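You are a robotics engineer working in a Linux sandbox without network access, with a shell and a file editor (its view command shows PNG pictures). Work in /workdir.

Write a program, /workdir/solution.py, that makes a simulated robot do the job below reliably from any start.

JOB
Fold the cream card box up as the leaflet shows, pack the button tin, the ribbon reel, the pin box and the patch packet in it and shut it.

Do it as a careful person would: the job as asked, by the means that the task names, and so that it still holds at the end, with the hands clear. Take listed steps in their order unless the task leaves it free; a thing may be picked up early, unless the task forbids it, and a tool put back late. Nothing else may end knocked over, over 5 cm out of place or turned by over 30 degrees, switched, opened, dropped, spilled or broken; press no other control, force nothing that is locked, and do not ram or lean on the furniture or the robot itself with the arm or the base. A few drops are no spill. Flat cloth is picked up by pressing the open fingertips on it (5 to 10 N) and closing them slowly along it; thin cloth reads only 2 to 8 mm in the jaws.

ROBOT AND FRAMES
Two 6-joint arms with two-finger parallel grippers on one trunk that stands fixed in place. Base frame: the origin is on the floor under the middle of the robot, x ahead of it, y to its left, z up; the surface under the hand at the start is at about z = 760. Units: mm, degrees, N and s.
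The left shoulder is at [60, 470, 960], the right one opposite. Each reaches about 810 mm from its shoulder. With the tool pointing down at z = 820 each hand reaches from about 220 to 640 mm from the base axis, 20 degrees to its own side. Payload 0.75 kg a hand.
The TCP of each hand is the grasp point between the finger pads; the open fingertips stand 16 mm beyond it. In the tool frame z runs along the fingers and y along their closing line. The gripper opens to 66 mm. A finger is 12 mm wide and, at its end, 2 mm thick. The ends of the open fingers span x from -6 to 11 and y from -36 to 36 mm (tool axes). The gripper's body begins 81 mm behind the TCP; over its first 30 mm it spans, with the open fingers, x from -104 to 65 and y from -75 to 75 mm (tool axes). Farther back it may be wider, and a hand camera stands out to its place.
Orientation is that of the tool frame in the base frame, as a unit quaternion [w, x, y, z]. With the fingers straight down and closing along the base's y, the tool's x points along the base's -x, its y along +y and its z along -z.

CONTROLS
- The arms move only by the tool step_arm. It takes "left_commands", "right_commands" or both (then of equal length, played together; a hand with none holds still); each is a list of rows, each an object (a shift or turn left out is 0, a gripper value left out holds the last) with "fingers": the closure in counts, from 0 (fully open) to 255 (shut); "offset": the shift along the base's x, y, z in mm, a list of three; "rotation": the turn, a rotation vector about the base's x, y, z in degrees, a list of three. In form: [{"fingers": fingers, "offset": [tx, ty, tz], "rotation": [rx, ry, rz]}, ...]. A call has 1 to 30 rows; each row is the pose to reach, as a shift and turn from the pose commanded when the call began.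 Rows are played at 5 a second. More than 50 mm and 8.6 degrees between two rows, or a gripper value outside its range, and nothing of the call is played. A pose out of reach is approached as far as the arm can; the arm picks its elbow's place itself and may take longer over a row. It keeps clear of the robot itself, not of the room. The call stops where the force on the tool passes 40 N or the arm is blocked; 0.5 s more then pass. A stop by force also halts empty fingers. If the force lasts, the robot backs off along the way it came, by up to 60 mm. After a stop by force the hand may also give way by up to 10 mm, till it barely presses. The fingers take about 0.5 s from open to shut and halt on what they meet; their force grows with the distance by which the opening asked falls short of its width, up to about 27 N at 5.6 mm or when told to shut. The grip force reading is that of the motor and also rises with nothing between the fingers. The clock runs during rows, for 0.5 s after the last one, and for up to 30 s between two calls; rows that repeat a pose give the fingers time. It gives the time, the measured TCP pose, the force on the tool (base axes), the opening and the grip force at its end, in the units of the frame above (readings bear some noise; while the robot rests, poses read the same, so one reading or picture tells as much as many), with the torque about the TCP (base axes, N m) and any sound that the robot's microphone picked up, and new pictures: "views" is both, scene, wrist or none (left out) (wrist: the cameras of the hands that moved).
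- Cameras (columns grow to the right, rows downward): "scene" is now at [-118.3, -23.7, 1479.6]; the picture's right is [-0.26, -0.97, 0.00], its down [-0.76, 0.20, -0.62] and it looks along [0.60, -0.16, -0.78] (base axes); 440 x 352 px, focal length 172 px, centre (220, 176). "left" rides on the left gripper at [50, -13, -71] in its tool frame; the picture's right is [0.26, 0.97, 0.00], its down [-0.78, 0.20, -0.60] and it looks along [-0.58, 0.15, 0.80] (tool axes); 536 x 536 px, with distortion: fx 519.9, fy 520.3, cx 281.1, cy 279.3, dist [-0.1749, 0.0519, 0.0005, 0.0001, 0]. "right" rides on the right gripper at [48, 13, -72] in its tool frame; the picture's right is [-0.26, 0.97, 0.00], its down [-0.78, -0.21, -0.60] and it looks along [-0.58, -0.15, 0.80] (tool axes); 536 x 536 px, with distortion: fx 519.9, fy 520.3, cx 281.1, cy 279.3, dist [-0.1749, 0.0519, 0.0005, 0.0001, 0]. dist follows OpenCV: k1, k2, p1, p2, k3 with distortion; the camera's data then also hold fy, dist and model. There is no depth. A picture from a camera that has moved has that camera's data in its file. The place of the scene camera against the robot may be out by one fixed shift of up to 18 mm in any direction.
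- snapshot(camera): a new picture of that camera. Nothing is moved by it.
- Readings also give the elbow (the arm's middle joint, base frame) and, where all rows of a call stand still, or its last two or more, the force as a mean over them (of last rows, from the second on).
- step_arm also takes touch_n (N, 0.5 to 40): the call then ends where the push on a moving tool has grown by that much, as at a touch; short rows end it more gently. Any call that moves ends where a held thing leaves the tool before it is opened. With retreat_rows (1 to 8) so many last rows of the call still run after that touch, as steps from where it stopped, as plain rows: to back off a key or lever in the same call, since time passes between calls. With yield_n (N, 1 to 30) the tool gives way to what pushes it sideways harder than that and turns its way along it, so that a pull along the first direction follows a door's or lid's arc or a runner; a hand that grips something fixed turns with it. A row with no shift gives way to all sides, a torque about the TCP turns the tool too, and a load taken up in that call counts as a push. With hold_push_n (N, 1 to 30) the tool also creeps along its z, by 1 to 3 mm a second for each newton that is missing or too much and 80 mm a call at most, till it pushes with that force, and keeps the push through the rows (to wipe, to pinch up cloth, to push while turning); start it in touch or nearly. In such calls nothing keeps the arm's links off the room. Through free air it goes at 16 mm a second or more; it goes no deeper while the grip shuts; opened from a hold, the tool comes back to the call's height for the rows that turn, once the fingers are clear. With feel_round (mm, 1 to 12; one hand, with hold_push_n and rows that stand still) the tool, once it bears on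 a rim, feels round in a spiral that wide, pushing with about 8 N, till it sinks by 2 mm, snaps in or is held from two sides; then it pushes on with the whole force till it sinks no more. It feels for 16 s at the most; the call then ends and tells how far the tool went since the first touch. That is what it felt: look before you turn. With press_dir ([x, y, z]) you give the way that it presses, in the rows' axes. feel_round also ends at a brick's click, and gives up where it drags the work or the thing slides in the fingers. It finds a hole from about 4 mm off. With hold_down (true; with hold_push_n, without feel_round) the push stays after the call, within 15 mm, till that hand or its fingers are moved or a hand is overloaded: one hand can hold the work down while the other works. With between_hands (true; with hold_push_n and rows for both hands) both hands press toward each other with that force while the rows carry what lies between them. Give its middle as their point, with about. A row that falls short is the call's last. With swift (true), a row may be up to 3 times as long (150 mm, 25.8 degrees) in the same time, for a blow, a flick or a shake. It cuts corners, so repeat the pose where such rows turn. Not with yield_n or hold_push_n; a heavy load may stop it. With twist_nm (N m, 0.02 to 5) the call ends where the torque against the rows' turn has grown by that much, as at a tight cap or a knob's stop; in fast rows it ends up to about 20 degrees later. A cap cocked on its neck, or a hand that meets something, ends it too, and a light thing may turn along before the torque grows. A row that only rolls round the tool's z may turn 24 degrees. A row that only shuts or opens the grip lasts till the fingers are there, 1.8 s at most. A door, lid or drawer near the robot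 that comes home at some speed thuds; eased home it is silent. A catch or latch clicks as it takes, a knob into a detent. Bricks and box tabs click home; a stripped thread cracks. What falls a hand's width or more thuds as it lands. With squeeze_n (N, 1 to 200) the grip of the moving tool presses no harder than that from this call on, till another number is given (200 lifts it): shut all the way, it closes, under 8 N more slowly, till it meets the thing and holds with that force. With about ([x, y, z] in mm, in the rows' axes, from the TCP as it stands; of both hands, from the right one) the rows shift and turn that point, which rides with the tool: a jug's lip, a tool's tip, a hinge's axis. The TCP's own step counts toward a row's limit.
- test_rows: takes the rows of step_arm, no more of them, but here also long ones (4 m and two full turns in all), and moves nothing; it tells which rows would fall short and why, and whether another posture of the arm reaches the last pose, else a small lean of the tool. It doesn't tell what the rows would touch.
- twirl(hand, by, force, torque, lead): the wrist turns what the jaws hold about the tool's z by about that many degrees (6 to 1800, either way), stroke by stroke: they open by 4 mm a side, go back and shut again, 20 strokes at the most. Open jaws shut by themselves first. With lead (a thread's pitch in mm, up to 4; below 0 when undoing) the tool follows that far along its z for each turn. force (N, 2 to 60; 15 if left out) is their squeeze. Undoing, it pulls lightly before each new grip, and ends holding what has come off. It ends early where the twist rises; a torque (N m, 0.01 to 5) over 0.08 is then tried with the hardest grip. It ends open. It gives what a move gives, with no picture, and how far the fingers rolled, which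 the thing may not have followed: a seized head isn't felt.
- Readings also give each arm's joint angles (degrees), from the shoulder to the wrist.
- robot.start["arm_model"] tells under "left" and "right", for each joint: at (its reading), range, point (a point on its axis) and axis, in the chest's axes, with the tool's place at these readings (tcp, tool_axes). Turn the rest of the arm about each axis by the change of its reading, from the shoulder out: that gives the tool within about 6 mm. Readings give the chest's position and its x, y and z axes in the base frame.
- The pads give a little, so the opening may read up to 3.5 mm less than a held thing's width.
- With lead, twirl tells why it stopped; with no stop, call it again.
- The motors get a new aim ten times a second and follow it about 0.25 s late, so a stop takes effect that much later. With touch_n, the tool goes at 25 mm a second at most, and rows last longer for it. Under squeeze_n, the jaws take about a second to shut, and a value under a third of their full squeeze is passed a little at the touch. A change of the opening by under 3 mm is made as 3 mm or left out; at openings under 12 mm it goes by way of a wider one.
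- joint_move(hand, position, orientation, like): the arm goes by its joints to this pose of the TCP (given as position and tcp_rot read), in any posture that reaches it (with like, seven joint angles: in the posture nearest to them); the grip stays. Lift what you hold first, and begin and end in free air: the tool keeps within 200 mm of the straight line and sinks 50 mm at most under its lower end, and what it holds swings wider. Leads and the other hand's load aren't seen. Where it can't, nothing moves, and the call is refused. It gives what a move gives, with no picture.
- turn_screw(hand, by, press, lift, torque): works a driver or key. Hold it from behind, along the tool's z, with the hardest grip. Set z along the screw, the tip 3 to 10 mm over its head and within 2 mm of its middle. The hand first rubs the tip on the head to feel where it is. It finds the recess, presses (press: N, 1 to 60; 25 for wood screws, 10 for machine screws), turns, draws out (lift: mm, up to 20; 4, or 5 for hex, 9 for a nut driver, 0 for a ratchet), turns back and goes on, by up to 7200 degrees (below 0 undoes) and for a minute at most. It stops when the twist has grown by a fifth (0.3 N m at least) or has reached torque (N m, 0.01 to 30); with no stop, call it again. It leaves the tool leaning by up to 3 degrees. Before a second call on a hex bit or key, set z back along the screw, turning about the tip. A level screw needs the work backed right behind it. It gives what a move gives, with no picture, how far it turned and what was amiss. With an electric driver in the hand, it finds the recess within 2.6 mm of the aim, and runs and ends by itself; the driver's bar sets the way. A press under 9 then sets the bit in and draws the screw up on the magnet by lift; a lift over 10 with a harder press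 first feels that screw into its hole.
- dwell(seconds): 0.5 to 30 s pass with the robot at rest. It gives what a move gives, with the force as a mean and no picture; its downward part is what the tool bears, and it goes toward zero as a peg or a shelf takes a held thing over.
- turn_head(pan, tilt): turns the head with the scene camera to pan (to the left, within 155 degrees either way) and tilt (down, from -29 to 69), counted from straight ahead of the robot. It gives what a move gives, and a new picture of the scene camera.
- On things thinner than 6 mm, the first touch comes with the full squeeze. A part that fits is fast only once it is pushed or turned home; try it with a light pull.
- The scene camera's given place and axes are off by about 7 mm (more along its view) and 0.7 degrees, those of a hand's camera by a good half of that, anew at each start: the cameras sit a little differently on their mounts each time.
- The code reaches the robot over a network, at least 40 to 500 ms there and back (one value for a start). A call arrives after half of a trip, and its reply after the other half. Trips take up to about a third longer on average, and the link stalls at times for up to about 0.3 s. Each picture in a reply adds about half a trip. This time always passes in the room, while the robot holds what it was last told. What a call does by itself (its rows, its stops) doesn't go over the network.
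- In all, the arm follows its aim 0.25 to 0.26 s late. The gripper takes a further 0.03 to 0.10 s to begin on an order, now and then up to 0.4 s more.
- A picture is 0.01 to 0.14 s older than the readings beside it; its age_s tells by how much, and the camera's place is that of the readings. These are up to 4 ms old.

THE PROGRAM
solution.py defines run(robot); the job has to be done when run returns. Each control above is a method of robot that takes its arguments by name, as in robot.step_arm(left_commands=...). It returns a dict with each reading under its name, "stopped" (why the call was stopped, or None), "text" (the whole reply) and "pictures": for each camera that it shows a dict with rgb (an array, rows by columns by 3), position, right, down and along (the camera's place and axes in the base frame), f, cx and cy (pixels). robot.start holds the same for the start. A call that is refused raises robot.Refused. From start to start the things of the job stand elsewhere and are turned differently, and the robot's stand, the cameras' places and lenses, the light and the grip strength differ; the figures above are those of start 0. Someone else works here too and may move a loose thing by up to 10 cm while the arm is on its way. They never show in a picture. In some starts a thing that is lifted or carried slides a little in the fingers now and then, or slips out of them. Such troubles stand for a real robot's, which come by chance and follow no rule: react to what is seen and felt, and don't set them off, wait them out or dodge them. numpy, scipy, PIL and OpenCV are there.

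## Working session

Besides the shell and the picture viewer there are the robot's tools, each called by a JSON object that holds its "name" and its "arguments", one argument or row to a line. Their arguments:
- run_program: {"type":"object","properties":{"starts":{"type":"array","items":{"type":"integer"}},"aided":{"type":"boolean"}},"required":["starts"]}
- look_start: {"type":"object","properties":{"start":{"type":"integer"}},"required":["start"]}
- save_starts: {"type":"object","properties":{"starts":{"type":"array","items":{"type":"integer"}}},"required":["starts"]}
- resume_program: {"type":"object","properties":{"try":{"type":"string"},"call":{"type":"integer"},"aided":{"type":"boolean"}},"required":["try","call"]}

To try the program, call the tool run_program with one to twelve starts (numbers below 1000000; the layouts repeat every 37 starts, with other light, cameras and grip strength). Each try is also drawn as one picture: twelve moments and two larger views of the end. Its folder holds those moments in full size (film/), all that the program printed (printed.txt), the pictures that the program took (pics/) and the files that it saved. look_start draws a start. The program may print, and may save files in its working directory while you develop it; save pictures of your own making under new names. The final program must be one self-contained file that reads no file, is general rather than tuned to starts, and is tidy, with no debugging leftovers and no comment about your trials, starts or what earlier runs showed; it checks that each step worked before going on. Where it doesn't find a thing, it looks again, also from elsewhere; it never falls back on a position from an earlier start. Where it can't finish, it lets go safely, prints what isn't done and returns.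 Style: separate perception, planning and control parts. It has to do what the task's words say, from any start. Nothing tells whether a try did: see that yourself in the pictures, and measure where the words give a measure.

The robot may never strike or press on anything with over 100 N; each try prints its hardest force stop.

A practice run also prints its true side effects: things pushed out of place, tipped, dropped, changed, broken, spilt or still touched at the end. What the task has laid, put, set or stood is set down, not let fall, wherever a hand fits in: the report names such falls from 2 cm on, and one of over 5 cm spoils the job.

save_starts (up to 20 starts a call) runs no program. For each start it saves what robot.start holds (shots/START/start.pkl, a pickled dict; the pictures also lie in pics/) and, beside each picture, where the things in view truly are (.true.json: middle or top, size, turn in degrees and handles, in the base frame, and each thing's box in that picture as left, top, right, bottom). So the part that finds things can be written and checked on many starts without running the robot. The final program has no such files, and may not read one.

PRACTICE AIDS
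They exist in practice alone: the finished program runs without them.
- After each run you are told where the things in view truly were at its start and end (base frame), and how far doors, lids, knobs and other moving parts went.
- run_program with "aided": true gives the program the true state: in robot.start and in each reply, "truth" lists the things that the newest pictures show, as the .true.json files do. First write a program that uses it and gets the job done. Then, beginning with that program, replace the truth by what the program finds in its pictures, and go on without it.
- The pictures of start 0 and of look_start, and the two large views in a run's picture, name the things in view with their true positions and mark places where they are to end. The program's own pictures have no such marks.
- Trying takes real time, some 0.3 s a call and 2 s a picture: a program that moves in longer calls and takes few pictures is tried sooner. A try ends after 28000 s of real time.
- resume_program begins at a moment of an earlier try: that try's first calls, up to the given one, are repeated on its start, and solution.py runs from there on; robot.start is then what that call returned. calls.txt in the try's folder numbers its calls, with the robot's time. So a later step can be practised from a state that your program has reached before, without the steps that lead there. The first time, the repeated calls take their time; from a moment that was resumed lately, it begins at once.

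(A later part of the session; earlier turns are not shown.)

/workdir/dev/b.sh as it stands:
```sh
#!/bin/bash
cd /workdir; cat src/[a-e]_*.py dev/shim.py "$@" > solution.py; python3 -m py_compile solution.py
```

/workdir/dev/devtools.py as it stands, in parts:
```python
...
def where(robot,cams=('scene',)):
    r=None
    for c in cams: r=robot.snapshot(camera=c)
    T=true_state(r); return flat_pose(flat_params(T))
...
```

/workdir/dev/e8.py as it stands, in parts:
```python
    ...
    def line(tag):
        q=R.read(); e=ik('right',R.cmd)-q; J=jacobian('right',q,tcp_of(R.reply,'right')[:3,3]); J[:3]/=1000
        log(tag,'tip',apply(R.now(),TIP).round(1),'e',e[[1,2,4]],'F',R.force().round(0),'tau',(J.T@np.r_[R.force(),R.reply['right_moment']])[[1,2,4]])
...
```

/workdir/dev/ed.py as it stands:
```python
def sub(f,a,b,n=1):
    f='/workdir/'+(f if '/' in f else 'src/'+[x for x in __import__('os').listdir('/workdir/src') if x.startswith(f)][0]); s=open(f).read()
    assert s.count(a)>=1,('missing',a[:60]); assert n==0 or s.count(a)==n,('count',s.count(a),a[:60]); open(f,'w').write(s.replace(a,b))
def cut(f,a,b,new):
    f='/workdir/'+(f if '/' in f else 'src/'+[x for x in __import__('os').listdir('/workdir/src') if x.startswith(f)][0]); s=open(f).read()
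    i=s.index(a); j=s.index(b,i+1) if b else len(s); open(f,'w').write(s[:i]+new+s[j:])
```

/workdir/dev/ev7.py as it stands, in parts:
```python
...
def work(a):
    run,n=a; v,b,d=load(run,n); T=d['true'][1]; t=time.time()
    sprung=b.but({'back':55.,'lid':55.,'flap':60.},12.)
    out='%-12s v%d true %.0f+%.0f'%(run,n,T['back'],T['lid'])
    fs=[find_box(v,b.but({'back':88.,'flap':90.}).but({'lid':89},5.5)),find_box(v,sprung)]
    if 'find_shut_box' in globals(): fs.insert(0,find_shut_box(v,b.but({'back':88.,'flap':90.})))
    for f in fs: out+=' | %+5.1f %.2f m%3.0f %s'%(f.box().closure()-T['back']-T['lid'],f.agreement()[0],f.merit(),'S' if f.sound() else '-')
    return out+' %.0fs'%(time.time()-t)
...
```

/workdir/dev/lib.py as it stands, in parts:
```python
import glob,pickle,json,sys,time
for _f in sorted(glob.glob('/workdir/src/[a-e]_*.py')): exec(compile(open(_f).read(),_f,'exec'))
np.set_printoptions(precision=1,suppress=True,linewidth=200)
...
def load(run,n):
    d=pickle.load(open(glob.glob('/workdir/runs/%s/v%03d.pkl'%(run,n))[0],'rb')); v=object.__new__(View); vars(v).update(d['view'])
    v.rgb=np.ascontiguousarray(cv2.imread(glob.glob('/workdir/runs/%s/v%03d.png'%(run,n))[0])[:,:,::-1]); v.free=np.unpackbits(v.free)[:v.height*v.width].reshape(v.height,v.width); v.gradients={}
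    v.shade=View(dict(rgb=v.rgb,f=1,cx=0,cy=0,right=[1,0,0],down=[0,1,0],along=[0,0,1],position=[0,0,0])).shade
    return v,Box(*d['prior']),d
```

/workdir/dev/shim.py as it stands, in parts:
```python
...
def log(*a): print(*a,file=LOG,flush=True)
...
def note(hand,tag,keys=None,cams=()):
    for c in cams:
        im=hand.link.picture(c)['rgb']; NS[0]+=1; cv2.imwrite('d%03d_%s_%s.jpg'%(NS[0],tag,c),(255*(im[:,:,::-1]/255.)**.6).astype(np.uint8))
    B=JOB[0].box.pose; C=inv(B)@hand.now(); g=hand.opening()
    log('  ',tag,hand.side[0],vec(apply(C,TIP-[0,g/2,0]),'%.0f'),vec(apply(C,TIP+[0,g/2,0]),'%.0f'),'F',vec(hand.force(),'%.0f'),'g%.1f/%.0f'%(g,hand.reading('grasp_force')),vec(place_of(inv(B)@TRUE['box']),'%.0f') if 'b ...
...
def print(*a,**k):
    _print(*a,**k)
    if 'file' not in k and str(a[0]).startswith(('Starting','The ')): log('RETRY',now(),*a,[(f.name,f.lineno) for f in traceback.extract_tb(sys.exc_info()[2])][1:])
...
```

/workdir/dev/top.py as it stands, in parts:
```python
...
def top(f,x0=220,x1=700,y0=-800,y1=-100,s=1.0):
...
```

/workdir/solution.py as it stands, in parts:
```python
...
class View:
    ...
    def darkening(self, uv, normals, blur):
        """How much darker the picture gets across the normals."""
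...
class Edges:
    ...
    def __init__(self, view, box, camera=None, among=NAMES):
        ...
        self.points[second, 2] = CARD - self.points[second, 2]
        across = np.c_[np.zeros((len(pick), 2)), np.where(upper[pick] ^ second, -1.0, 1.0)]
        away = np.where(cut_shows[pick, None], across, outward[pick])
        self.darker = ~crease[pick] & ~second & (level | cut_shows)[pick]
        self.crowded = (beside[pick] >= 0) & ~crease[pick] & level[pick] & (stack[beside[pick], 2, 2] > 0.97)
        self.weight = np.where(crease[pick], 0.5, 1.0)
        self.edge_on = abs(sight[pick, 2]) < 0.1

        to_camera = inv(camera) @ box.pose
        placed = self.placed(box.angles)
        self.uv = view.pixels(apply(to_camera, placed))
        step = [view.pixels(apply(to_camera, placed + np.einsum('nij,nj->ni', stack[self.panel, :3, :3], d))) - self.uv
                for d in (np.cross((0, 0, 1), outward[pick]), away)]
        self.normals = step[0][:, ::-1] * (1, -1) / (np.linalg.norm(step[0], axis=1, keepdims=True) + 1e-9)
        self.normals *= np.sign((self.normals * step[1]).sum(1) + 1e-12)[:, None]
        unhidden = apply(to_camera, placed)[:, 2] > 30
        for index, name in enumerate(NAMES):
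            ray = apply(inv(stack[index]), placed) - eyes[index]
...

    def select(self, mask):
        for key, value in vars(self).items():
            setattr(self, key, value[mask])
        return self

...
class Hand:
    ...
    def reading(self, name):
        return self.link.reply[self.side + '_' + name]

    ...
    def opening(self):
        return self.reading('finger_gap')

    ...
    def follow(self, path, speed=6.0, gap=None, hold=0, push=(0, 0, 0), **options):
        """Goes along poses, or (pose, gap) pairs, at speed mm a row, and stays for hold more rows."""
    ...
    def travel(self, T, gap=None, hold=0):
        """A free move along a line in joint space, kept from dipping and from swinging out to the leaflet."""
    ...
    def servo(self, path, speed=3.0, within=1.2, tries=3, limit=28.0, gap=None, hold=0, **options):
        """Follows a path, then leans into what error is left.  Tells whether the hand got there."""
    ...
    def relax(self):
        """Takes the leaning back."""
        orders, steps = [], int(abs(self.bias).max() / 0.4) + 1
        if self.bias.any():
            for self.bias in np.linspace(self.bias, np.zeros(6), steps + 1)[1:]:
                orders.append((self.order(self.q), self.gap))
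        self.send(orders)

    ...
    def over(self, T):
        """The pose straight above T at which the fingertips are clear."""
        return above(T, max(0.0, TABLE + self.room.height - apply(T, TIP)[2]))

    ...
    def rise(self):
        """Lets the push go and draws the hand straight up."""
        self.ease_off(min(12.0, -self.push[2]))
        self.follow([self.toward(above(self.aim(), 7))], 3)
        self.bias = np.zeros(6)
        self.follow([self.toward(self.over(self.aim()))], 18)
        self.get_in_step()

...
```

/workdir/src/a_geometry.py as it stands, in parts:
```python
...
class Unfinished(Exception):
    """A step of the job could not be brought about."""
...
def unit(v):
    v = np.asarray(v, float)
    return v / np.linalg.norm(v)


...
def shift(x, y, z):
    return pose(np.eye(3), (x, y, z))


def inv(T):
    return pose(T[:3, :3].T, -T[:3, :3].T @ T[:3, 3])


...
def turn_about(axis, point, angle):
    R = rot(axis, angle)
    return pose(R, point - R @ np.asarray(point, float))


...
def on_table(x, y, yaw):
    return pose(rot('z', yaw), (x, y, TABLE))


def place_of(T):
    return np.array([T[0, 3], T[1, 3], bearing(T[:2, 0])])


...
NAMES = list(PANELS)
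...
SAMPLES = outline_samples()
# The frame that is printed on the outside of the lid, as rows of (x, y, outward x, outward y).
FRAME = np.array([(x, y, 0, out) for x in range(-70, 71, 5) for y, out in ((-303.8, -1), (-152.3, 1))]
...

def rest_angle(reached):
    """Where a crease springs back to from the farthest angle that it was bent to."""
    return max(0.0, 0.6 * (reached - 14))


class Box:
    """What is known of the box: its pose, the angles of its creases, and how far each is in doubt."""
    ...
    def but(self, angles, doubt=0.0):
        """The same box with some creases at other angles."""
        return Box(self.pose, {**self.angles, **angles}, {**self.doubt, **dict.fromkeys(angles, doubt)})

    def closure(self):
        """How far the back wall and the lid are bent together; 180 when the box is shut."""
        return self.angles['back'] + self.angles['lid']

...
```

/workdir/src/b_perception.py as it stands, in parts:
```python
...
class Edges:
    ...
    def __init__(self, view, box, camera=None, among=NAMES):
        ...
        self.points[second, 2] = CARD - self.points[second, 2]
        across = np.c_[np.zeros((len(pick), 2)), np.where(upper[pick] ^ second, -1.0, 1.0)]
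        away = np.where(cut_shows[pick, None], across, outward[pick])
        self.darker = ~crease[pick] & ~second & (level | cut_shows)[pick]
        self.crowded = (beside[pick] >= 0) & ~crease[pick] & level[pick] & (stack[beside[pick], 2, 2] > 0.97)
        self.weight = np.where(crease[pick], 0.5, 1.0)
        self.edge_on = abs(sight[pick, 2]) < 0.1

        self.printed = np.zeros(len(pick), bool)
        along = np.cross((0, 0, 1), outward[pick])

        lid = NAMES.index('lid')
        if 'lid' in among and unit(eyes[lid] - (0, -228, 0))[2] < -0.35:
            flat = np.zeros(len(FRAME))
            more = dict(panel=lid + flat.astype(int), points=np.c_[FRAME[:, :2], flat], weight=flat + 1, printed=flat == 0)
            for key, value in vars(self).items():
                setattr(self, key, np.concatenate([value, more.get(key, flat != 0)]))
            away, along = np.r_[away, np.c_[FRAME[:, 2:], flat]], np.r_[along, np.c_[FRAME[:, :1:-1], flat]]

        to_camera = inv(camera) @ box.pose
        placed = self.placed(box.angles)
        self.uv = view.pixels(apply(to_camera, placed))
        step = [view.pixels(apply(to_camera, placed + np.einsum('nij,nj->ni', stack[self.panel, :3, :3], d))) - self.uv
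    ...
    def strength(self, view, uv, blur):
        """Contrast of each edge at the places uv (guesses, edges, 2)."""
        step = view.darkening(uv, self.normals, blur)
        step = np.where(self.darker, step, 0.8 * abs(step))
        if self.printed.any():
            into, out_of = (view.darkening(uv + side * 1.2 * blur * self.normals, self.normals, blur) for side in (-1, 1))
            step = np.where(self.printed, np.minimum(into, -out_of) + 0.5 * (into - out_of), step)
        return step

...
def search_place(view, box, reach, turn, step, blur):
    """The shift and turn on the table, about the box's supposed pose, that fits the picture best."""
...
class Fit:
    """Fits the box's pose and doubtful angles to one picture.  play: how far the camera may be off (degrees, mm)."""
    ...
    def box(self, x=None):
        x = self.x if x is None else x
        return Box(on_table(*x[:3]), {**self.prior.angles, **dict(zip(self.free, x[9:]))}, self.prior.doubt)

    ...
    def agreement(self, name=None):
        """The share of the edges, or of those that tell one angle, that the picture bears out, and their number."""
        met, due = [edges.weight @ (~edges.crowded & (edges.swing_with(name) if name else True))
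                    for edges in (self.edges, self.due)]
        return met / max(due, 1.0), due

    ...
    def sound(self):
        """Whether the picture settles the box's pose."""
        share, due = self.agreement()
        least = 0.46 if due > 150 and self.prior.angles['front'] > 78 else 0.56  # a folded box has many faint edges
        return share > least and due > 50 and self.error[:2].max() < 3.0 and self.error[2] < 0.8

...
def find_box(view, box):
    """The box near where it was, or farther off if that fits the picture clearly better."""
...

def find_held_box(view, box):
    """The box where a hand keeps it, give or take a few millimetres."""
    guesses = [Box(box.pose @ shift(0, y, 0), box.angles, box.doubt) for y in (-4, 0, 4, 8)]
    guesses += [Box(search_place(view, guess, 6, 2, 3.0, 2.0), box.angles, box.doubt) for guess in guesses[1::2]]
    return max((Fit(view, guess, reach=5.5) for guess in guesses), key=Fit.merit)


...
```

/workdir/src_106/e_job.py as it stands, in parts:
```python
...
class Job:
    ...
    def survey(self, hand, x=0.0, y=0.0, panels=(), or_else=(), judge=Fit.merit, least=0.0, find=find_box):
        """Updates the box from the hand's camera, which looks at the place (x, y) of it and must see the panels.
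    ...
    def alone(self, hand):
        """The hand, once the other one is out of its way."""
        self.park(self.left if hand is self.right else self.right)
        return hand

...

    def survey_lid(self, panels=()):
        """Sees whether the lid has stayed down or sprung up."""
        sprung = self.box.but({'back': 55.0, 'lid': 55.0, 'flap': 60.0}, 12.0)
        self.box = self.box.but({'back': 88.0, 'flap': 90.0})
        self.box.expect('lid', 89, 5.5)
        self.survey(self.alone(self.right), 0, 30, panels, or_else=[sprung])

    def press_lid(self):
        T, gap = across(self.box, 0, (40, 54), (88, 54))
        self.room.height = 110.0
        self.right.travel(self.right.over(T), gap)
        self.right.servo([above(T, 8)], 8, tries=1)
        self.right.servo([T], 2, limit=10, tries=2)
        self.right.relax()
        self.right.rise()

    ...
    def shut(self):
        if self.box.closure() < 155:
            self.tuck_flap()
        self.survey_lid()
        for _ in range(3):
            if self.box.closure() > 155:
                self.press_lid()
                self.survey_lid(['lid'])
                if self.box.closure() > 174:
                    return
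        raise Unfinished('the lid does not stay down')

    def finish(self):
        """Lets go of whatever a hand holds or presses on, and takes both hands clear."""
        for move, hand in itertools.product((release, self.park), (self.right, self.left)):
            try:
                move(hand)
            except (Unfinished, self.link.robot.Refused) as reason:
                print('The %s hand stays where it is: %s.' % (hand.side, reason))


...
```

```bash
cd /workdir; cat > dev/p2.py <<'E'
from ed import *
sub('b','''def find_held_box(view, box):''','''def find_shut_box(view, box):
    """The box with its lid down or nearly so; the printed frame tells how far it is down."""
    fits = [find_box(view, box.but({'lid': 88.0}, 3.0))]
    found = Box(fits[0].box().pose, box.angles, box.doubt)
    for lid in (77, 81, 85, 89, 93, 97):
        guess = found.but({'lid': lid}, 3.0)
        fits.append(Fit(view, Box(search_place(view, guess, 14, 2, 2.0, 1.6), guess.angles, guess.doubt), reach=4.0))
    return max(fits, key=Fit.merit)


def find_held_box(view, box):''')
E
cd dev; python3 p2.py; sed -i "s/    fs=\[find_box(v,b.but({'back':88.,'flap':90.}).but({'lid':89},5.5)),find_box(v,sprung)\]/    fs=[]/" ev7.py;  OMP_NUM_THREADS=1 timeout 560 python3 ev7.py 100 | awk '{printf "%s%s",$0,(NR%2?"    ":"\n")}'
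```

```text
103_start10  v120 true 87+86 |  +0.2 0.83 m134 S 5s    103_start10  v121 true 88+94 |  +0.4 0.72 m164 S 9s
103_start14  v112 true 87+85 |  +0.3 0.81 m127 S 15s    103_start14  v113 true 88+92 |  +0.1 0.77 m161 S 8s
103_start27  v114 true 87+89 |  -0.1 0.80 m129 S 4s    103_start27  v115 true 88+92 |  -0.5 0.72 m139 S 7s
103_start5   v111 true 87+85 |  +0.2 0.82 m129 S 7s    103_start5   v112 true 88+92 |  +0.2 0.72 m147 S 10s
104_start0   v109 true 87+88 |  -2.5 0.63 m 95 S 7s    104_start0   v110 true 88+92 |  -0.2 0.75 m153 S 8s
104_start15  v106 true 87+83 |  +0.3 0.84 m132 S 10s    104_start15  v107 true 88+92 |  +0.1 0.74 m153 S 9s
104_start17  v106 true 87+85 |  -0.0 0.82 m128 S 5s    104_start17  v107 true 88+92 |  -0.3 0.75 m151 S 8s
104_start18  v107 true 87+87 |  +0.3 0.65 m 89 S 7s    104_start18  v108 true 88+92 |  -0.5 0.73 m143 S 8s
104_start19  v103 true 87+88 |  +0.2 0.84 m127 S 4s    104_start19  v104 true 87+92 |  +0.6 0.78 m160 S 8s
104_start2   v121 true 88+91 |  -0.3 0.78 m168 S 12s    104_start2   v122 true 88+92 |  -0.6 0.73 m154 S 10s
104_start21  v116 true 87+87 |  +0.1 0.84 m130 S 4s    104_start21  v117 true 88+92 |  -0.2 0.74 m158 S 8s
104_start24  v107 true 87+85 |  +0.4 0.77 m113 S 10s    104_start24  v108 true 87+94 |  +1.3 0.82 m175 S 8s
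104_start9   v100 true 87+86 |  +0.4 0.63 m102 S 11s    104_start9   v101 true 88+92 |  +0.2 0.75 m155 S 8s
105_start1   v106 true 87+84 |  -0.4 0.82 m134 S 11s    105_start1   v107 true 87+92 |  +0.8 0.72 m149 S 8s
105_start12  v116 true 87+87 |  +0.3 0.69 m107 S 7s    105_start12  v117 true 88+92 |  -0.0 0.80 m170 S 4s
105_start26  v110 true 87+90 |  -0.0 0.78 m133 S 4s    105_start26  v111 true 87+92 |  -0.1 0.77 m145 S 8s
105_start28  v108 true 87+84 |  -0.1 0.82 m123 S 10s    105_start28  v109 true 88+93 |  -0.4 0.75 m151 S 7s
105_start29  v121 true 87+83 |  +0.9 0.75 m115 S 7s    105_start29  v124 true 87+83 |  -0.3 0.70 m 80 S 9s
105_start29  v125 true 87+83 |  -0.3 0.69 m108 S 10s    105_start29  v126 true 87+93 |  +1.1 0.70 m142 S 9s
105_start3   v106 true 87+87 |  +0.3 0.61 m 88 S 8s    105_start3   v107 true 88+92 |  -0.2 0.71 m134 S 8s
105_start3   v108 true 88+92 |  +0.1 0.73 m137 S 10s    105_start32  v113 true 87+87 |  +0.2 0.86 m134 S 4s
105_start32  v114 true 88+92 |  -0.3 0.74 m149 S 8s    105_start33  v109 true 87+84 |  +0.2 0.81 m126 S 7s
105_start33  v110 true 87+93 |  +0.9 0.77 m158 S 7s    105_start34  v106 true 88+92 |  +0.2 0.69 m125 S 9s
105_start34  v107 true 88+92 |  -0.3 0.78 m163 S 6s    105_start36  v120 true 87+86 |  +0.4 0.78 m125 S 8s
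105_start36  v121 true 88+93 |  -0.1 0.73 m158 S 8s    105_start6   v111 true 88+94 |  +0.2 0.73 m144 S 8s
105_start6   v112 true 88+94 |  +0.6 0.77 m165 S 8s    105_start8   v112 true 87+88 |  +0.0 0.84 m134 S 4s
105_start8   v113 true 88+92 |  +0.2 0.76 m160 S 8s    
```

```bash
cd /workdir; cat > dev/p2.py <<'E'
from ed import *
cut('b','def find_shut_box(view, box):','def find_held_box(view, box):','''def find_shut_box(view, box):
    """The box with its lid down, nearly down or sprung up.  The printed frame tells how far down it is."""
    down = box.but({'back': 88.0, 'flap': 90.0}).but({'lid': 88.0}, 3.0)
    fits = [find_box(view, down), find_box(view, box.but({'back': 55.0, 'lid': 55.0, 'flap': 60.0}, 12.0))]
    down.pose = fits[0].box().pose
    for lid in (77, 81, 85, 89, 93, 97):
        guess = down.but({'lid': lid}, 3.0)
        fits.append(Fit(view, Box(search_place(view, guess, 14, 2, 2.0, 1.6), guess.angles, guess.doubt), reach=4.0))
    return max(fits, key=Fit.merit)


''')
cut('e','    def survey_lid(self, panels=()):','    def press_lid(self):','''    def survey_lid(self):
        self.survey(self.alone(self.right), 0, 30, least=0.64, find=find_shut_box)

''')
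cut('e','''        self.survey_lid()
        for _ in range(3):''','    def finish(self):','''        self.survey_lid()
        for _ in range(4):
            if 155 < self.box.closure() < 178:
                self.press_lid()
                self.survey_lid()
        if self.box.closure() < 175:
            raise Unfinished('the lid does not stay down')

''')
E
cd dev; cat ed.py; python3 p2.py; grep -n "def find_held_box\|def press_lid\|def finish" ../src/*.py; cat ev5.py; grep -n "def across" -A12 ../src/c_planning.py
```

```text
def sub(f,a,b,n=1):
    f='/workdir/'+(f if '/' in f else 'src/'+[x for x in __import__('os').listdir('/workdir/src') if x.startswith(f)][0]); s=open(f).read()
    assert s.count(a)>=1,('missing',a[:60]); assert n==0 or s.count(a)==n,('count',s.count(a),a[:60]); open(f,'w').write(s.replace(a,b))
def cut(f,a,b,new):
    f='/workdir/'+(f if '/' in f else 'src/'+[x for x in __import__('os').listdir('/workdir/src') if x.startswith(f)][0]); s=open(f).read()
    i=s.index(a); j=s.index(b,i+1) if b else len(s); open(f,'w').write(s[:i]+new+s[j:])
../src/b_perception.py:349:def find_held_box(view, box):
../src/e_job.py:428:    def press_lid(self):
../src/e_job.py:459:    def finish(self):
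import sys; sys.path.insert(0,'/workdir/dev')
from lib import *
from multiprocessing import Pool
from ev3 import desc
def find_held_box(view, box):
    starts = [Box(box.pose @ shift(0, y, 0), box.angles, box.doubt) for y in (-4, 0, 4, 8)]
    starts += [Box(search_place(view, start, 6, 2, 3.0, 2.0), box.angles, box.doubt) for start in starts[1::2]]
    return max((Fit(view, start, reach=5.5) for start in starts), key=Fit.merit)
def jobs():
    out=[]
    for f in sorted(glob.glob('/workdir/runs/097_*/v*.pkl')+glob.glob('/workdir/runs/10[3-9]_*/v*.pkl')+glob.glob('/workdir/runs/11*/v*.pkl')):
        n=int(f[-7:-4])
        if n<85: continue
        v,b,d=load(f.split('/')[-2],n)
        if b.angles['back']==88 and b.angles['lid']==83: out.append((f.split('/')[-2],n))
    return out
def one(a):
    v,b,d=load(*a); T,A=d['true']
    b.doubt={k:min(x,3.0) for k,x in b.doubt.items()}
    s='%-12s %3d %2.0f %2.0f %2.0f '%(*a,A['back'],A['lid'],A['flap'])
    for lid,flap in ((85,90),(91,88),(85,60),(74,60),(62,60)):
        c=b.but({'lid':lid},3.0).but({'flap':flap},5.0); f=find_held_box(v,c)
        s+='| %3.0f %.2f %2.0f %2.0f'%(f.merit(),f.agreement()[0],f.box().angles['lid'],f.box().angles['flap'])
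    return s
if __name__=='__main__':
    J=jobs(); pickle.dump(J,open('ev5_jobs.pkl','wb'))
    for s in Pool(2).map(one,J): print(s)
227:def across(box, x, rear, front, turn=0.0, lean=0.0):
228-    """Pose and gap with the fingertips at two points (y, z) of the box's section at x."""
229-    line, middle = np.subtract(front, rear), np.add(front, rear) / 2
230-    R = box.facing(rot('x', bearing(line)) @ rot('y', lean) @ rot('z', turn))
231-    return tip_pose(R, box.point(x, *middle)), float(np.linalg.norm(line))
232-
233-
234-def section(name, y, out=0.0, **angles):
235-    """Where the line y of the flat blank comes to lie, as (y, z), on the outer face of its panel."""
236-    return apply(panel_frames(angles)[name], (0, y, -out))[1:]
237-
238-
239-def on_hem(slope, radius):
```

```bash
cd /workdir/dev; sed -i "s#glob.glob('/workdir/src/\[a-e\]_\*.py')#glob.glob('/workdir/'+__import__('os').environ.get('SRC','src')+'/[a-e]_*.py')#" lib.py; cat > ev8.py <<'E'
# held-lid views as lid_follows judges them
import sys,re,os
from lib import *
from multiprocessing import Pool
def items():
    for f in sorted(glob.glob('/workdir/runs/10[45]_*/v*.pkl')):
        n=int(f[-7:-4])
        if n<85: continue
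        d=pickle.load(open(f,'rb'))
        if d['side']=='left' and d['true'][1]['back']>80: yield f.split('/')[-2],n
def work(a):
    v,b,d=load(*a); T=d['true'][1]
    hs=[b.but({'back':89.5}).but({'lid':l},3.).but({'flap':f},5.) for l in (67,58) for f in (50,64)]
    hs=hs[::2] if T['lid']<72 and 0 else hs
    hs+=[b.but({'back':87.5}).but({'lid':l},3.).but({'flap':90},5.) for l in (85,91)]
    f=max((find_held_box(v,h) for h in hs),key=Fit.merit); A=f.box().angles
    return '%-11s %d %2.0f/%2.0f'%(*a,T['lid'],T['flap']),' %+5.1f %+3.0f %.2f%s'%(A['lid']-T['lid'],A['flap']-T['flap'],f.agreement()[0],'S' if f.sound() else '-')
if __name__=='__main__':
    with Pool(2) as p: R=p.map(work,list(items()),1)
    print('\n'.join((a if 'SRC' in os.environ else '')+b for a,b in R))
E
(OMP_NUM_THREADS=1 SRC=src_106 python3 ev8.py > /tmp/o.txt; OMP_NUM_THREADS=1 python3 ev8.py > /tmp/n.txt; paste /tmp/o.txt /tmp/n.txt)
```

```text
Still running in the background as job /tmp/bash_jobs.1000/a89d7b839aea (pid 18017).
```

```bash
cd /workdir; grep -n "^def drag" -A26 src/d_control.py; grep -n "^def plan_shift" -A24 src/c_planning.py; grep -n "^def grip_card" -A24 src/d_control.py
```

```text
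322:def drag(hand, path):
323-    """Takes the box by a wall and draws it over the table.  Tells whether the jaws held the card."""
324-    hand.travel(hand.over(path[0]), 34.0)
325-    hand.follow(path[:1], 9)
326-    hand.follow([], gap=0, hold=6, squeeze_n=25)
327-    held = hand.reading('grasp_force') > 10 and hand.opening() < 8
328-    if held:
329-        hand.servo(path[1:], 7, within=2.0, tries=2)
330-        hand.relax()
331-    hand.follow([], gap=34.0, hold=3)
332-    hand.rise()
333-    return held
334-
335-
336-def raise_wall(hand, lift, lay, inward):
337-    """Stands the front wall up and lays the inner wall over the ears, as far as it goes with ease."""
338-    hand.travel(drawn_back(lift[0][0], 95), OPEN)
339-    hand.servo(lift[:1], 10, within=2.0, tries=1)
340-    hand.servo(lift[1:], 4, within=2.0, limit=14, push=3 * inward)
341-    for step in lay:
342-        hand.servo([step], within=2.0, limit=14, tries=2, squeeze_n=16)
343-        if hand.force()[2] > 16 or hand.reading('grasp_force') > 8:
344-            break
345-
346-
347-def swing_down(hand, path):
348-    hand.follow([(hand.over(path[0][0]), path[0][1])], 15)
211:def plan_shift(arm, box, places, sides=(-1, 1)):
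212-    """A side wall, and poses with the jaws across it: where it stands, and with the box at each of the places."""
213-    def path(option):
214-        sx, y, turn = option
215-        R = rot('z', turn) @ DOWN
216-        lean = 32 * heading(min(90.0, box.angles[signed('side', sx)]))[0]
217-        return ([box.pose @ tip_pose(R, (sx * (96.5 + lean), y, 33))]
218-                + [on_table(*place) @ tip_pose(R, (sx * 96.5, y, 35)) for place in places])
219-
220-    options = [(sx, y, turn) for sx in sides if box.angles[signed('side', sx)] > 60
221-               for y in (0, -20, 20) for turn in (90, -90)]
222-    best = easiest(arm, options, path,
223-                   lambda option: 0.05 * abs(option[1]) + 0.02 * abs(arm.joints(path(option)[0])[5]))
224-    return signed('side', best[0]), path(best)
225-
226-
227-def across(box, x, rear, front, turn=0.0, lean=0.0):
228-    """Pose and gap with the fingertips at two points (y, z) of the box's section at x."""
229-    line, middle = np.subtract(front, rear), np.add(front, rear) / 2
230-    R = box.facing(rot('x', bearing(line)) @ rot('y', lean) @ rot('z', turn))
231-    return tip_pose(R, box.point(x, *middle)), float(np.linalg.norm(line))
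232-
233-
234-def section(name, y, out=0.0, **angles):
235-    """Where the line y of the flat blank comes to lie, as (y, z), on the outer face of its panel."""
387:def grip_card(hand, T, approach=70):
388-    """Comes along the fingers to a wall or flap and shuts the jaws on it.  Tells whether they hold card."""
389-    hand.travel(drawn_back(T, approach), 36.0)
390-    hand.servo([T], 8, within=1.5, tries=2)
391-    hand.follow([], gap=0.0, hold=6, squeeze_n=27)
392-    return hand.reading('grasp_force') > 10 and hand.opening() < 8
393-
394-
395-def let_go(hand, length=70):
396-    """Takes the push back, opens the jaws and draws them off along the fingers."""
397-    hand.ease_off()
398-    hand.relax()
399-    hand.follow([], gap=36.0 if hand.reading('grasp_force') > 5 and hand.opening() > 1 else None, hold=3)
400-    hand.follow([drawn_back(hand.aim(), length)], 10)
401-    hand.get_in_step()
402-
403-
404-def lower(hand, T):
405-    """Goes straight down to a pose, stage by stage.  Tells whether the way was free."""
406-    for height in (46, 26, 6):
407-        if hand.aim()[2, 3] > T[2, 3] + height:
408-            hand.follow([above(T, height)], 7)
409-            if hand.error()[2] > 12:
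410-                return False
411-    hand.servo([], within=1.0, tries=2, limit=14)
```

```bash
wc -l /tmp/o.txt /tmp/n.txt; ls -la /tmp/o.txt /tmp/n.txt; ps aux | grep ev8 | head
```

```text
  69 /tmp/o.txt
   0 /tmp/n.txt
  69 total
-rw-r--r-- 1 agent agent    0 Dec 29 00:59 /tmp/n.txt
-rw-r--r-- 1 agent agent 2619 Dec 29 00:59 /tmp/o.txt
agent    18386  0.0  0.0   4320  2636 ?        S    01:07   0:00 grep ev8
```

```bash
paste /tmp/o.txt /tmp/n.txt | sed 's/_start/_/; s/\t/ |/' | paste - - | expand -t 56
```

```text
104_0  107 67/48  +1.1  -0 0.72S |  +1.7  -1 0.73S      104_0  108 88/90  +4.2  +2 0.64S |  -0.6  +3 0.69S
104_12 137 66/43  +1.7  +2 0.64S |  +1.7  +2 0.64S      104_12 138 67/43  +1.3  +5 0.70S |  +1.3  +5 0.70S
104_12 139 67/43  +1.4  +4 0.65S |  +1.4  +4 0.65S      104_12 140 72/70 +19.0 +21 0.49S |  -4.5  -4 0.47S
104_12 141 60/70  -2.1  -6 0.58S |  -2.1  -6 0.58S      104_12 142 60/70  +0.4  -6 0.61S |  +0.4  -6 0.61S
104_12 143 61/70  -1.2  -0 0.56S |  -1.2  -0 0.56S      104_15 104 64/45  +1.1  +4 0.64S |  +1.1  +4 0.64S
104_15 105 83/92  -0.2  +2 0.61S |  -0.8  -3 0.58S      104_17 104 68/45  +1.1  +3 0.78S |  +1.1  +3 0.78S
104_17 105 85/91  -0.2  +1 0.70S |  -0.2  +1 0.73S      104_18 104 65/49  +1.2  +4 0.70S |  +1.2  +4 0.70S
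104_18 105 65/49  +1.0  +6 0.68S |  +1.0  +6 0.68S      104_18 106 87/91  +0.1  +5 0.65S |  +0.0  -3 0.68S
104_19 101 66/44  +1.6  +5 0.69S |  +1.6  +6 0.69S      104_19 102 88/91  +5.5  +3 0.59S |  -0.7  +4 0.60S
104_2  110 65/50  +1.6  +2 0.77S |  +1.6  +2 0.77S      104_2  111 66/50  +1.7  +7 0.76S |  +1.7  +7 0.76S
104_2  112 90/89  -0.2  -4 0.66S |  +0.4  +4 0.74S      104_2  113 90/89  -0.2  -5 0.68S |  +0.4  +4 0.75S
104_2  114 90/89  -0.4  +1 0.73S |  +0.6  +1 0.76S      104_2  115 91/89  -0.0  -3 0.65S |  +0.6  +3 0.73S
104_2  116 91/89  +1.0  +5 0.72S |  +0.8  +2 0.76S      104_2  117 91/89  +1.3  +2 0.74S |  +0.9  +2 0.75S
104_2  118 91/88  -0.3  +3 0.79S |  +0.9  +6 0.74S      104_2  119 91/88  +1.2  +6 0.79S |  +0.9  +6 0.76S
104_2  120 91/88  -0.3  +3 0.75S |  +0.9  +5 0.67S      104_21 112 67/46  +1.4  +4 0.78S |  +1.4  +4 0.78S
104_21 113 67/46  +1.4  +6 0.75S |  +1.4  +6 0.75S      104_21 114 67/46  +0.3 +17 0.58S |  +0.3 +17 0.58S
104_21 115 87/91  -2.7  -4 0.58S |  +2.2  +2 0.58S      104_24 104 66/46  +1.4  +3 0.70S |  +1.4  +3 0.70S
104_24 105 66/46  +1.2  +6 0.70S |  +1.2  +6 0.70S      104_24 106 85/92  -0.2  -1 0.68S |  -0.2  -1 0.70S
104_26 102 65/49  +1.1  +4 0.77S |  +1.1  +4 0.77S      104_26 103 65/49  +1.3  +2 0.70S |  +1.3  +2 0.70S
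104_26 104 65/49  +1.3  +1 0.74S |  +1.3  +1 0.74S      104_9  97 65/49  +1.7  +1 0.67S |  +1.7  +1 0.67S
104_9  98 65/49  +1.4  +5 0.69S |  +1.4  +5 0.69S       104_9  99 86/91  -0.3  -4 0.59S |  +0.2  +2 0.63S
105_1  104 64/51  +1.7  -2 0.65S |  +1.8  -2 0.65S      105_1  105 84/92  -0.9  -3 0.63S |  -0.4  +0 0.65S
105_12 114 65/46  +1.6  +2 0.69S |  +1.6  +2 0.69S      105_12 115 87/91  +5.6  +5 0.61S |  +0.1  -2 0.71S
105_26 108 64/51  +2.2  +4 0.64S |  +2.2  +4 0.64S      105_26 109 90/89  +0.5  +1 0.65S |  +0.4  +3 0.73S
105_28 106 65/53  +1.9  -1 0.72S |  +1.9  -1 0.72S      105_28 107 84/92  +8.5  +1 0.65S |  -0.3  +0 0.77S
105_29 117 63/48 +22.3 +43 0.65S |  -4.8  +3 0.55S      105_29 118 63/48  +4.3  +1 0.49S |  +4.3  +1 0.49S
105_29 119 63/48 +21.3 +46 0.61S |  +4.1  +2 0.56S      105_29 120 83/92  +1.4  -4 0.59S |  -0.3  -2 0.72S
105_3  104 64/55  +1.8  +6 0.76S |  +1.8  +6 0.76S      105_3  105 87/91  +5.6  -0 0.67S |  +0.2  +3 0.82S
105_32 110 67/50  +1.9  +5 0.70S |  +1.9  +5 0.70S      105_32 111 87/91  +5.5  +5 0.57S |  -0.6  +1 0.59S
105_32 112 87/91  +4.9  -1 0.63S |  +0.3  -1 0.80S      105_33 107 67/47  +1.2  +3 0.72S |  +1.2  +3 0.72S
105_33 108 84/92  -0.2  -0 0.73S |  -0.3  -0 0.72S      105_34 104 66/48  +1.5  +2 0.73S |  +1.5  +2 0.73S
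105_34 105 92/88  +0.2  +8 0.69S |  +0.6 +11 0.74S      105_36 118 64/45  +1.1 +19 0.63S |  +1.1 +19 0.63S
105_36 119 86/91  -0.0  +3 0.74S |  -0.1  +2 0.74S      105_6  109 66/51  +1.1  +6 0.69S |  +1.1  +6 0.69S
105_6  110 94/85  -3.2  +3 0.60S |  -0.2  +5 0.67S      105_8  110 64/50  +1.2  +3 0.75S |  +1.2  +3 0.75S
105_8  111 88/90  +0.1  +1 0.71S |  -0.4  +2 0.74S      
```

```bash
cd /workdir; cat > dev/p2.py <<'E'
from ed import *
cut('b','''        self.printed = np.zeros(len(pick), bool)''','''        to_camera = inv(camera) @ box.pose
        placed = self.placed(box.angles)''','''        self.printed = np.zeros(len(pick), bool)
        along = np.cross((0, 0, 1), outward[pick])
        if 'lid' in among and unit(eyes[NAMES.index('lid')] - FRAME[:, :3].mean(0))[2] < -0.35:
            self.add_frame()
            away, along = np.r_[away, FRAME[:, 3:]], np.r_[along, np.cross((0, 0, 1), FRAME[:, 3:])]

''')
sub('b','''    def select(self, mask):
        for key''','''    def add_frame(self):
        """Adds the lines that are printed on the lid."""
        new = {'panel': NAMES.index('lid'), 'points': FRAME[:, :3], 'weight': 1.0, 'printed': True}
        for key, value in vars(self).items():
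            more = np.broadcast_to(new.get(key, False), (len(FRAME), *value.shape[1:]))
            setattr(self, key, np.concatenate([value, more]))

    def select(self, mask):
        for key''')
sub('b','''            into, out_of = (view.darkening(uv + side * 1.2 * blur * self.normals, self.normals, blur) for side in (-1, 1))
            step = np.where(self.printed, np.minimum(into, -out_of) + 0.5 * (into - out_of), step)
''','''            into, out = (view.darkening(uv + side * blur * self.normals, self.normals, blur) for side in (-1.2, 1.2))
            step = np.where(self.printed, np.minimum(into, -out) + 0.5 * (into - out), step)
''')
cut('a','# The frame that is printed','def rest_angle','''# The frame that is printed on the outside of the lid: rows of a point and the direction across the line.
FRAME = np.array([(x, y, 0, 0, 1, 0) for x in range(-70, 71, 5) for y in (-303.8, -152.3)]
                 + [(x, y, 0, 1, 0, 0) for y in range(-293, -162, 5) for x in (80.7, -80.7)], float)


''')
E
cd dev; python3 p2.py; python3 - <<'E'
import sys; sys.argv=['x','105']
from ev7 import *
for a in list(items())[:4]: print(work(a))
E
cat > x1.py <<'E'
# experiment: the first drag with the wall leaned outward, so that the far edge is lifted
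OPT['before']='fold_ears'
_plan_shift=plan_shift
def plan_shift(arm,box,places,sides=(-1,1)):
    side,path=_plan_shift(arm,box,places,sides)
    if min(box.angles['side+'],box.angles['side-'])>30 or np.linalg.norm(path[-1][:3,3]-path[0][:3,3])<40: return side,path
    sx=1 if side[-1]=='+' else -1
    P=[place_of(box.pose),*places]
    up=[on_table(*P[0])@inv(on_table(*places[0]))@path[1],*path[1:]]
    H=[on_table(*p)@shift(0,0,3)@turn_about('y',(sx*96.5,0,0),sx*HEEL)@inv(on_table(*p))@T for p,T in zip(P,up)]
    return side,[path[0],*H,path[-1]]
HEEL=16
def drag(hand, path):
    hand.travel(hand.over(path[0]), 34.0)
    hand.follow(path[:1], 9)
    hand.follow([], gap=0, hold=6, squeeze_n=25)
    held = hand.reading('grasp_force') > 10 and hand.opening() < 8
    if held:
        for T in path[1:]:
            hand.servo([T], 7, within=2.0, tries=2)
            note(hand,'drag',cams=('scene','right')); log('    box z',TRUE['z'],'tilt',TRUE['tilt'])
        hand.relax()
    hand.follow([], gap=34.0, hold=3)
    hand.rise()
    return held
E
grep -n "def turn_about" -A6 ../src/a_geometry.py; ./b.sh dev/x1.py 2>&1 || (cd ..; dev/b.sh dev/x1.py); tail -3 ../solution.py
```

```text
105_start1   v106 true 87+84 |  -0.5 0.82 m135 S 17s
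105_start1   v107 true 87+92 |  +0.8 0.73 m152 S 17s
105_start12  v116 true 87+87 |  +0.3 0.69 m107 S 9s
105_start12  v117 true 88+92 |  -0.0 0.80 m170 S 12s
82:def turn_about(axis, point, angle):
83-    R = rot(axis, angle)
84-    return pose(R, point - R @ np.asarray(point, float))
85-
86-
87-def twist(x, about=np.zeros(3)):
88-    """The small motion x = (rotation vector, shift), turning about a point."""
    hand.follow([], gap=34.0, hold=3)
    hand.rise()
    return held
```

{"name": "run_program", "arguments": {
  "starts": [7,44],
  "aided": true
}}

```text
start 7: the program ran to its end; ended at 545 s after 317 calls; force stops 1, the hardest at 40 N; side effects: none; picture: runs/107_start7/film.png
truly, at the start (base frame, mm): cream card box middle [445.0, -350.0, 762.0], turned 180.0 degrees; button tin middle [412.0, 126.0, 774.0], turned -17.0 degrees; cream card box inside top [445.0, -352.0, 763.0], turned 180.0 degrees; ribbon reel middle [470.0, 18.0, 774.0], turned -17.0 degrees; pin box middle [495.0, 101.0, 773.0], turned -17.0 degrees; patch packet middle [387.0, 43.0, 774.0], turned -17.0 degrees; wooden tray middle [441.0, 72.0, 766.0], turned -17.0 degrees; cream card box right front ear middle [323.0, -233.0, 761.0], turned to 0.0 degrees (shut 90.0, open 0.0); cream card box front wall middle [445.0, -233.0, 761.0], turned to 0.0 degrees (shut 90.0, open 0.0); cream card box wall top middle [445.0, -204.0, 761.0], turned to -0.0 degrees (shut 90.0, open 0.0); cream card box inner wall middle [445.0, -176.0, 761.0], turned to -0.0 degrees (shut 90.0, open 0.0); cream card box right side middle [323.0, -350.0, 762.0], turned to 0.0 degrees (shut 90.0, open 0.0); cream card box left front ear middle [567.0, -233.0, 762.0], turned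 to 0.0 degrees (shut 90.0, open 0.0); cream card box right back ear middle [323.0, -467.0, 762.0], turned to -0.0 degrees (shut 90.0, open 0.0); cream card box left side middle [567.0, -350.0, 762.0], turned to 0.0 degrees (shut 90.0, open 0.0); blue shorts middle [369.0, 341.0, 791.0], its own corners (two of the hem, then the upper outer ends) [[320.0, 357.0, 761.0], [362.0, 241.0, 761.0], [403.0, 290.0, 761.0], [400.0, 335.0, 761.0]], the middle of its top edge [462.0, 371.0, 765.0], 26% lying open
truly, at the end (base frame, mm): cream card box middle [407.0, -279.0, 762.0], turned 180.0 degrees; button tin middle [412.0, 126.0, 774.0], turned -17.0 degrees; cream card box inside top [407.0, -280.0, 763.0], turned 180.0 degrees; ribbon reel middle [470.0, 18.0, 774.0], turned -17.0 degrees; pin box middle [495.0, 101.0, 773.0], turned -17.0 degrees; patch packet middle [387.0, 43.0, 774.0], turned -17.0 degrees; blue shorts middle [369.0, 341.0, 791.0], its own corners (two of the hem, then the upper outer ends) [[320.0, 357.0, 761.0], [362.0, 241.0, 761.0], [403.0, 290.0, 761.0], [400.0, 335.0, 761.0]], the middle of its top edge [462.0, 371.0, 765.0], 26% lying open; cream card box right lid wing middle [294.0, -511.0, 762.0], turned to 0.1 degrees (shut 90.0, open 0.0); cream card box lid middle [406.0, -508.0, 761.0], turned to 0.0 degrees (shut 90.0, open 0.0); cream card box right back ear middle [302.0, -394.0, 787.0], turned to -12.4 degrees (shut 90.0, open 0.0); cream card box lid flap middle [406.0, -615.0, 762.0], turned to 0.0 degrees (shut 90.0, open 0.0); cream card box back wall middle [406.0, -396.0, 762.0], turned to -0.0 degrees (shut 90.0, open 0.0); cream card box left back ear middle [508.0, -396.0, 786.0], turned to 0.1 degrees (shut 90.0,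 open 0.0); cream card box left lid wing middle [518.0, -512.0, 762.0], turned to 0.1 degrees (shut 90.0, open 0.0); red t-shirt middle [586.0, 350.0, 792.0], its own corners (two of the hem, then the upper outer ends) [[507.0, 346.0, 761.0], [579.0, 354.0, 761.0], [635.0, 252.0, 761.0], [531.0, 427.0, 761.0]], the middle of its top edge [670.0, 328.0, 765.0], 20% lying open; cream card box right side middle [309.0, -278.0, 787.0], turned to 86.2 degrees (shut 90.0, open 0.0)
truly, parts that move: cream card box right front ear turns from 90 (shut) to 0 (open) degrees: 0 at the start, -31.9 to 0 on the way, -12.3 at the end; cream card box front wall turns from 90 (shut) to 0 (open) degrees: 0 at the start, 0 to 0.4 on the way, 0 at the end; cream card box wall top turns from 90 (shut) to 0 (open) degrees: -0 at the start, -0 to -0 on the way, 0 at the end; cream card box inner wall turns from 90 (shut) to 0 (open) degrees: -0 at the start, -0 to 0.1 on the way, 0.1 at the end; cream card box right side turns from 90 (shut) to 0 (open) degrees: 0 at the start, 0 to 149.2 on the way, 86.2 at the end; cream card box left front ear turns from 90 (shut) to 0 (open) degrees: 0 at the start, -14.1 to 0.3 on the way, 0.1 at the end; cream card box right back ear turns from 90 (shut) to 0 (open) degrees: -0 at the start, -32.3 to -0 on the way, -12.4 at the end; cream card box left side turns from 90 (shut) to 0 (open) degrees: 0 at the start, 0 to 141.2 on the way, 78.2 at the end

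start 44: the program ran to its end; ended at 734 s after 400 calls; force stops 1, the hardest at 40 N; side effects: none; picture: runs/107_start44/film.png
truly, at the start (base frame, mm): cream card box middle [445.0, -350.0, 762.0], turned -180.0 degrees; button tin middle [412.0, 126.0, 774.0], turned -17.0 degrees; cream card box inside top [445.0, -352.0, 763.0], turned -180.0 degrees; ribbon reel middle [470.0, 18.0, 774.0], turned -17.0 degrees; pin box middle [495.0, 101.0, 773.0], turned -17.0 degrees; patch packet middle [387.0, 43.0, 774.0], turned -17.0 degrees; cream card box back wall middle [445.0, -468.0, 762.0], turned to -0.0 degrees (shut 90.0, open 0.0); cream card box right side middle [323.0, -350.0, 762.0], turned to 0.0 degrees (shut 90.0, open 0.0); wooden tray middle [441.0, 72.0, 766.0], turned -17.0 degrees; cream card box right back ear middle [323.0, -467.0, 762.0], turned to -0.0 degrees (shut 90.0, open 0.0); cream card box left side middle [567.0, -350.0, 762.0], turned to 0.0 degrees (shut 90.0, open 0.0); cream card box front wall middle [445.0, -233.0, 761.0], turned to 0.0 degrees (shut 90.0, open 0.0); cream card box left back ear middle [567.0, -467.0, 762.0], turned to 1.6 degrees (shut 90.0, open 0.0); cream card box right front ear middle [323.0, -233.0, 761.0], turned to 0.0 degrees (shut 90.0, open 0.0); cream card box wall top middle [445.0, -204.0, 761.0], turned to -0.0 degrees (shut 90.0, open 0.0); cream card box lid middle [445.0, -580.0, 761.0], turned to 0.0 degrees (shut 90.0, open 0.0)
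truly, at the end (base frame, mm): cream card box middle [401.0, -280.0, 762.0], turned 179.0 degrees; button tin middle [412.0, 126.0, 774.0], turned -17.0 degrees; cream card box inside top [401.0, -282.0, 763.0], turned 179.0 degrees; ribbon reel middle [470.0, 18.0, 774.0], turned -17.0 degrees; pin box middle [495.0, 101.0, 773.0], turned -17.0 degrees; patch packet middle [387.0, 43.0, 774.0], turned -17.0 degrees; blue shorts middle [369.0, 341.0, 791.0], its own corners (two of the hem, then the upper outer ends) [[320.0, 357.0, 761.0], [362.0, 242.0, 761.0], [403.0, 290.0, 761.0], [400.0, 335.0, 761.0]], the middle of its top edge [462.0, 371.0, 765.0], 26% lying open; cream card box lid middle [398.0, -509.0, 762.0], turned to -0.0 degrees (shut 90.0, open 0.0); cream card box right lid wing middle [287.0, -512.0, 762.0], turned to 0.1 degrees (shut 90.0, open 0.0); cream card box right back ear middle [295.0, -396.0, 786.0], turned to -9.7 degrees (shut 90.0, open 0.0); cream card box lid flap middle [397.0, -617.0, 762.0], turned to 0.0 degrees (shut 90.0, open 0.0); cream card box back wall middle [400.0, -397.0, 762.0], turned to 0.0 degrees (shut 90.0, open 0.0); cream card box left lid wing middle [510.0, -514.0, 762.0], turned to 0.4 degrees (shut 90.0, open 0.0); cream card box left back ear middle [506.0, -398.0, 785.0], turned to -7.9 degrees (shut 90.0, open 0.0); red t-shirt middle [586.0, 351.0, 792.0], its own corners (two of the hem, then the upper outer ends) [[507.0, 346.0, 761.0], [579.0, 355.0, 761.0], [635.0, 252.0, 761.0], [531.0, 427.0, 761.0]], the middle of its top edge [670.0, 328.0, 765.0], 20% lying open; cream card box right side middle [301.0, -279.0, 787.0], turned to 81.9 degrees (shut 90.0, open 0.0)
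truly, parts that move: cream card box back wall turns from 90 (shut) to 0 (open) degrees: -0 at the start, -0.4 to 2.1 on the way, 0 at the end; cream card box right side turns from 90 (shut) to 0 (open) degrees: 0 at the start, 0 to 146.4 on the way, 81.9 at the end; cream card box right back ear turns from 90 (shut) to 0 (open) degrees: -0 at the start, -27.9 to 0.1 on the way, -9.7 at the end; cream card box left side turns from 90 (shut) to 0 (open) degrees: 0 at the start, 0 to 145.3 on the way, 76.9 at the end; cream card box front wall turns from 90 (shut) to 0 (open) degrees: 0 at the start, -0.1 to 0.4 on the way, 0.4 at the end; cream card box left back ear turns from 90 (shut) to 0 (open) degrees: 1.6 at the start, -23 to 1.9 on the way, -7.9 at the end; cream card box right front ear turns from 90 (shut) to 0 (open) degrees: 0 at the start, -27.9 to 0.1 on the way, -9.7 at the end; cream card box wall top turns from 90 (shut) to 0 (open) degrees: -0 at the start, -0 to 0.1 on the way, 0.1 at the end
```

```bash
cd /workdir; for r in 107_start7 107_start44; do grep -A40 -m1 "drag" runs/$r/log.txt | cut -c1-170 | head -16; done; python3 - <<'E'
import sys; sys.path.insert(0,'dev')
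from top import *
ims=[]
for run in ('107_start7','107_start44'):
    fs=sorted(glob.glob('/workdir/runs/%s/pics/*right.png'%run),key=lambda f:int(os.path.basename(f).split('_')[0]))
    I=[top(f,470,660,-740,-400,.75) for f in fs]; c=np.array([(im.sum(2)>0).mean() for im in I])
    ims+=[I[c[:12].argmax()]]+[I[13+k] for k in sorted(np.argsort(-c[13:])[:5])]
cv2.imwrite('v/a.png',np.vstack([np.hstack(ims[i:i+3]) for i in range(0,12,3)]))
E
```

```text
   drag r [-105 1 37] [-107 1 36] F [3 1 -1] g1.9/33 [8 1 -1] fe-=-12 s-=73 be-=-12 be+=2
    box z 765.0 tilt 1
   drag r [-184 -4 36] [-186 -4 35] F [2 2 -2] g1.9/33 [-73 -2 1] fe-=-12 s-=73 be-=-12 be+=2
    box z 764.0 tilt 1
   drag r [-186 74 37] [-188 74 36] F [-1 -2 0] g1.9/33 [-73 75 1] fe-=-12 s-=73 be-=-12 be+=2
    box z 765.0 tilt 1
   drag r [-175 74 35] [-177 74 35] F [-2 -2 -0] g1.9/33 [-70 77 1] fe-=-12 s-=90 be-=-12 be+=2
    box z 763.0 tilt 1
 t315 r v26 [399 -273 -0] [-10 0 -0] 0.81/198 
 t357 cal left [-1.0 -0.1 0.3 2.7 -0.9 -2.3 -0.3 -0.0 -0.2 7.1 -3.4 -7.0] [-10.4 0.4 -0.1]
 t375 r v37 [399 -273 -0] [-10 -0 -0] 0.90/102 
  bend 0->15 d8 lean -16 [-2.3 8.4]
 t411 r v38 [394 -274 0] [-8 0 0] 0.74/198 s+=7(-0 1.0)
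  bend 7->57 d8 lean -16 [-2.3 7.2]
 t449 r v39 [387 -274 -0] [-9 0 -0] 0.91/248 s+=27(-1 1.0)
  bend 26->81 d15 lean -16 [15.8]
   drag r [-105 2 37] [-107 2 36] F [3 1 -2] g1.8/31 [8 4 -0] s-=73 be-=-10 be+=2 fe-=-10
    box z 765.0 tilt 1
   drag r [-194 -12 37] [-196 -12 36] F [1 2 -2] g1.8/31 [-82 -2 4] s-=73 be-=-10 be+=2 fe-=-10
    box z 765.0 tilt 1
   drag r [-199 65 36] [-201 65 35] F [-1 -2 -0] g1.8/31 [-87 73 3] s-=73 be-=-10 be+=2 fe-=-10
    box z 764.0 tilt 1
   drag r [-189 68 35] [-191 68 35] F [-2 -1 1] g1.8/31 [-84 77 4] s-=89 be-=-10 be+=2 fe-=-10
    box z 763.0 tilt 1
 t404 r v26 [398 -280 0] [-10 -1 0] 0.83/214 
 t445 cal left [-0.8 -0.1 0.6 2.6 -0.8 -2.3 0.1 0.2 0.1 0.9 -4.7 -2.2] [-9.6 -1.1 0.4]
 t468 r v37 [397 -280 0] [-11 -1 0] 0.86/110 
  bend 0->15 d8 lean -16 [-3.1 6.7]
 t509 r v38 [386 -284 0] [-10 -4 0] 0.68/178 s+=1(-2 1.0) s-=82(-6 0.4)
  bend 0->15 d8 lean -16 [-2.7 6.4]
 t557 r v39 [374 -285 -0] [-11 -4 -0] 0.73/178 s+=6(-2 1.0) s-=82(-5 0.4)
   drag r [-96 0 34] [-98 0 34] F [-2 -1 1] g1.8/27 [9 4 0] s-=89 be-=-10 s+=6 be+=1 fe-=-10
```

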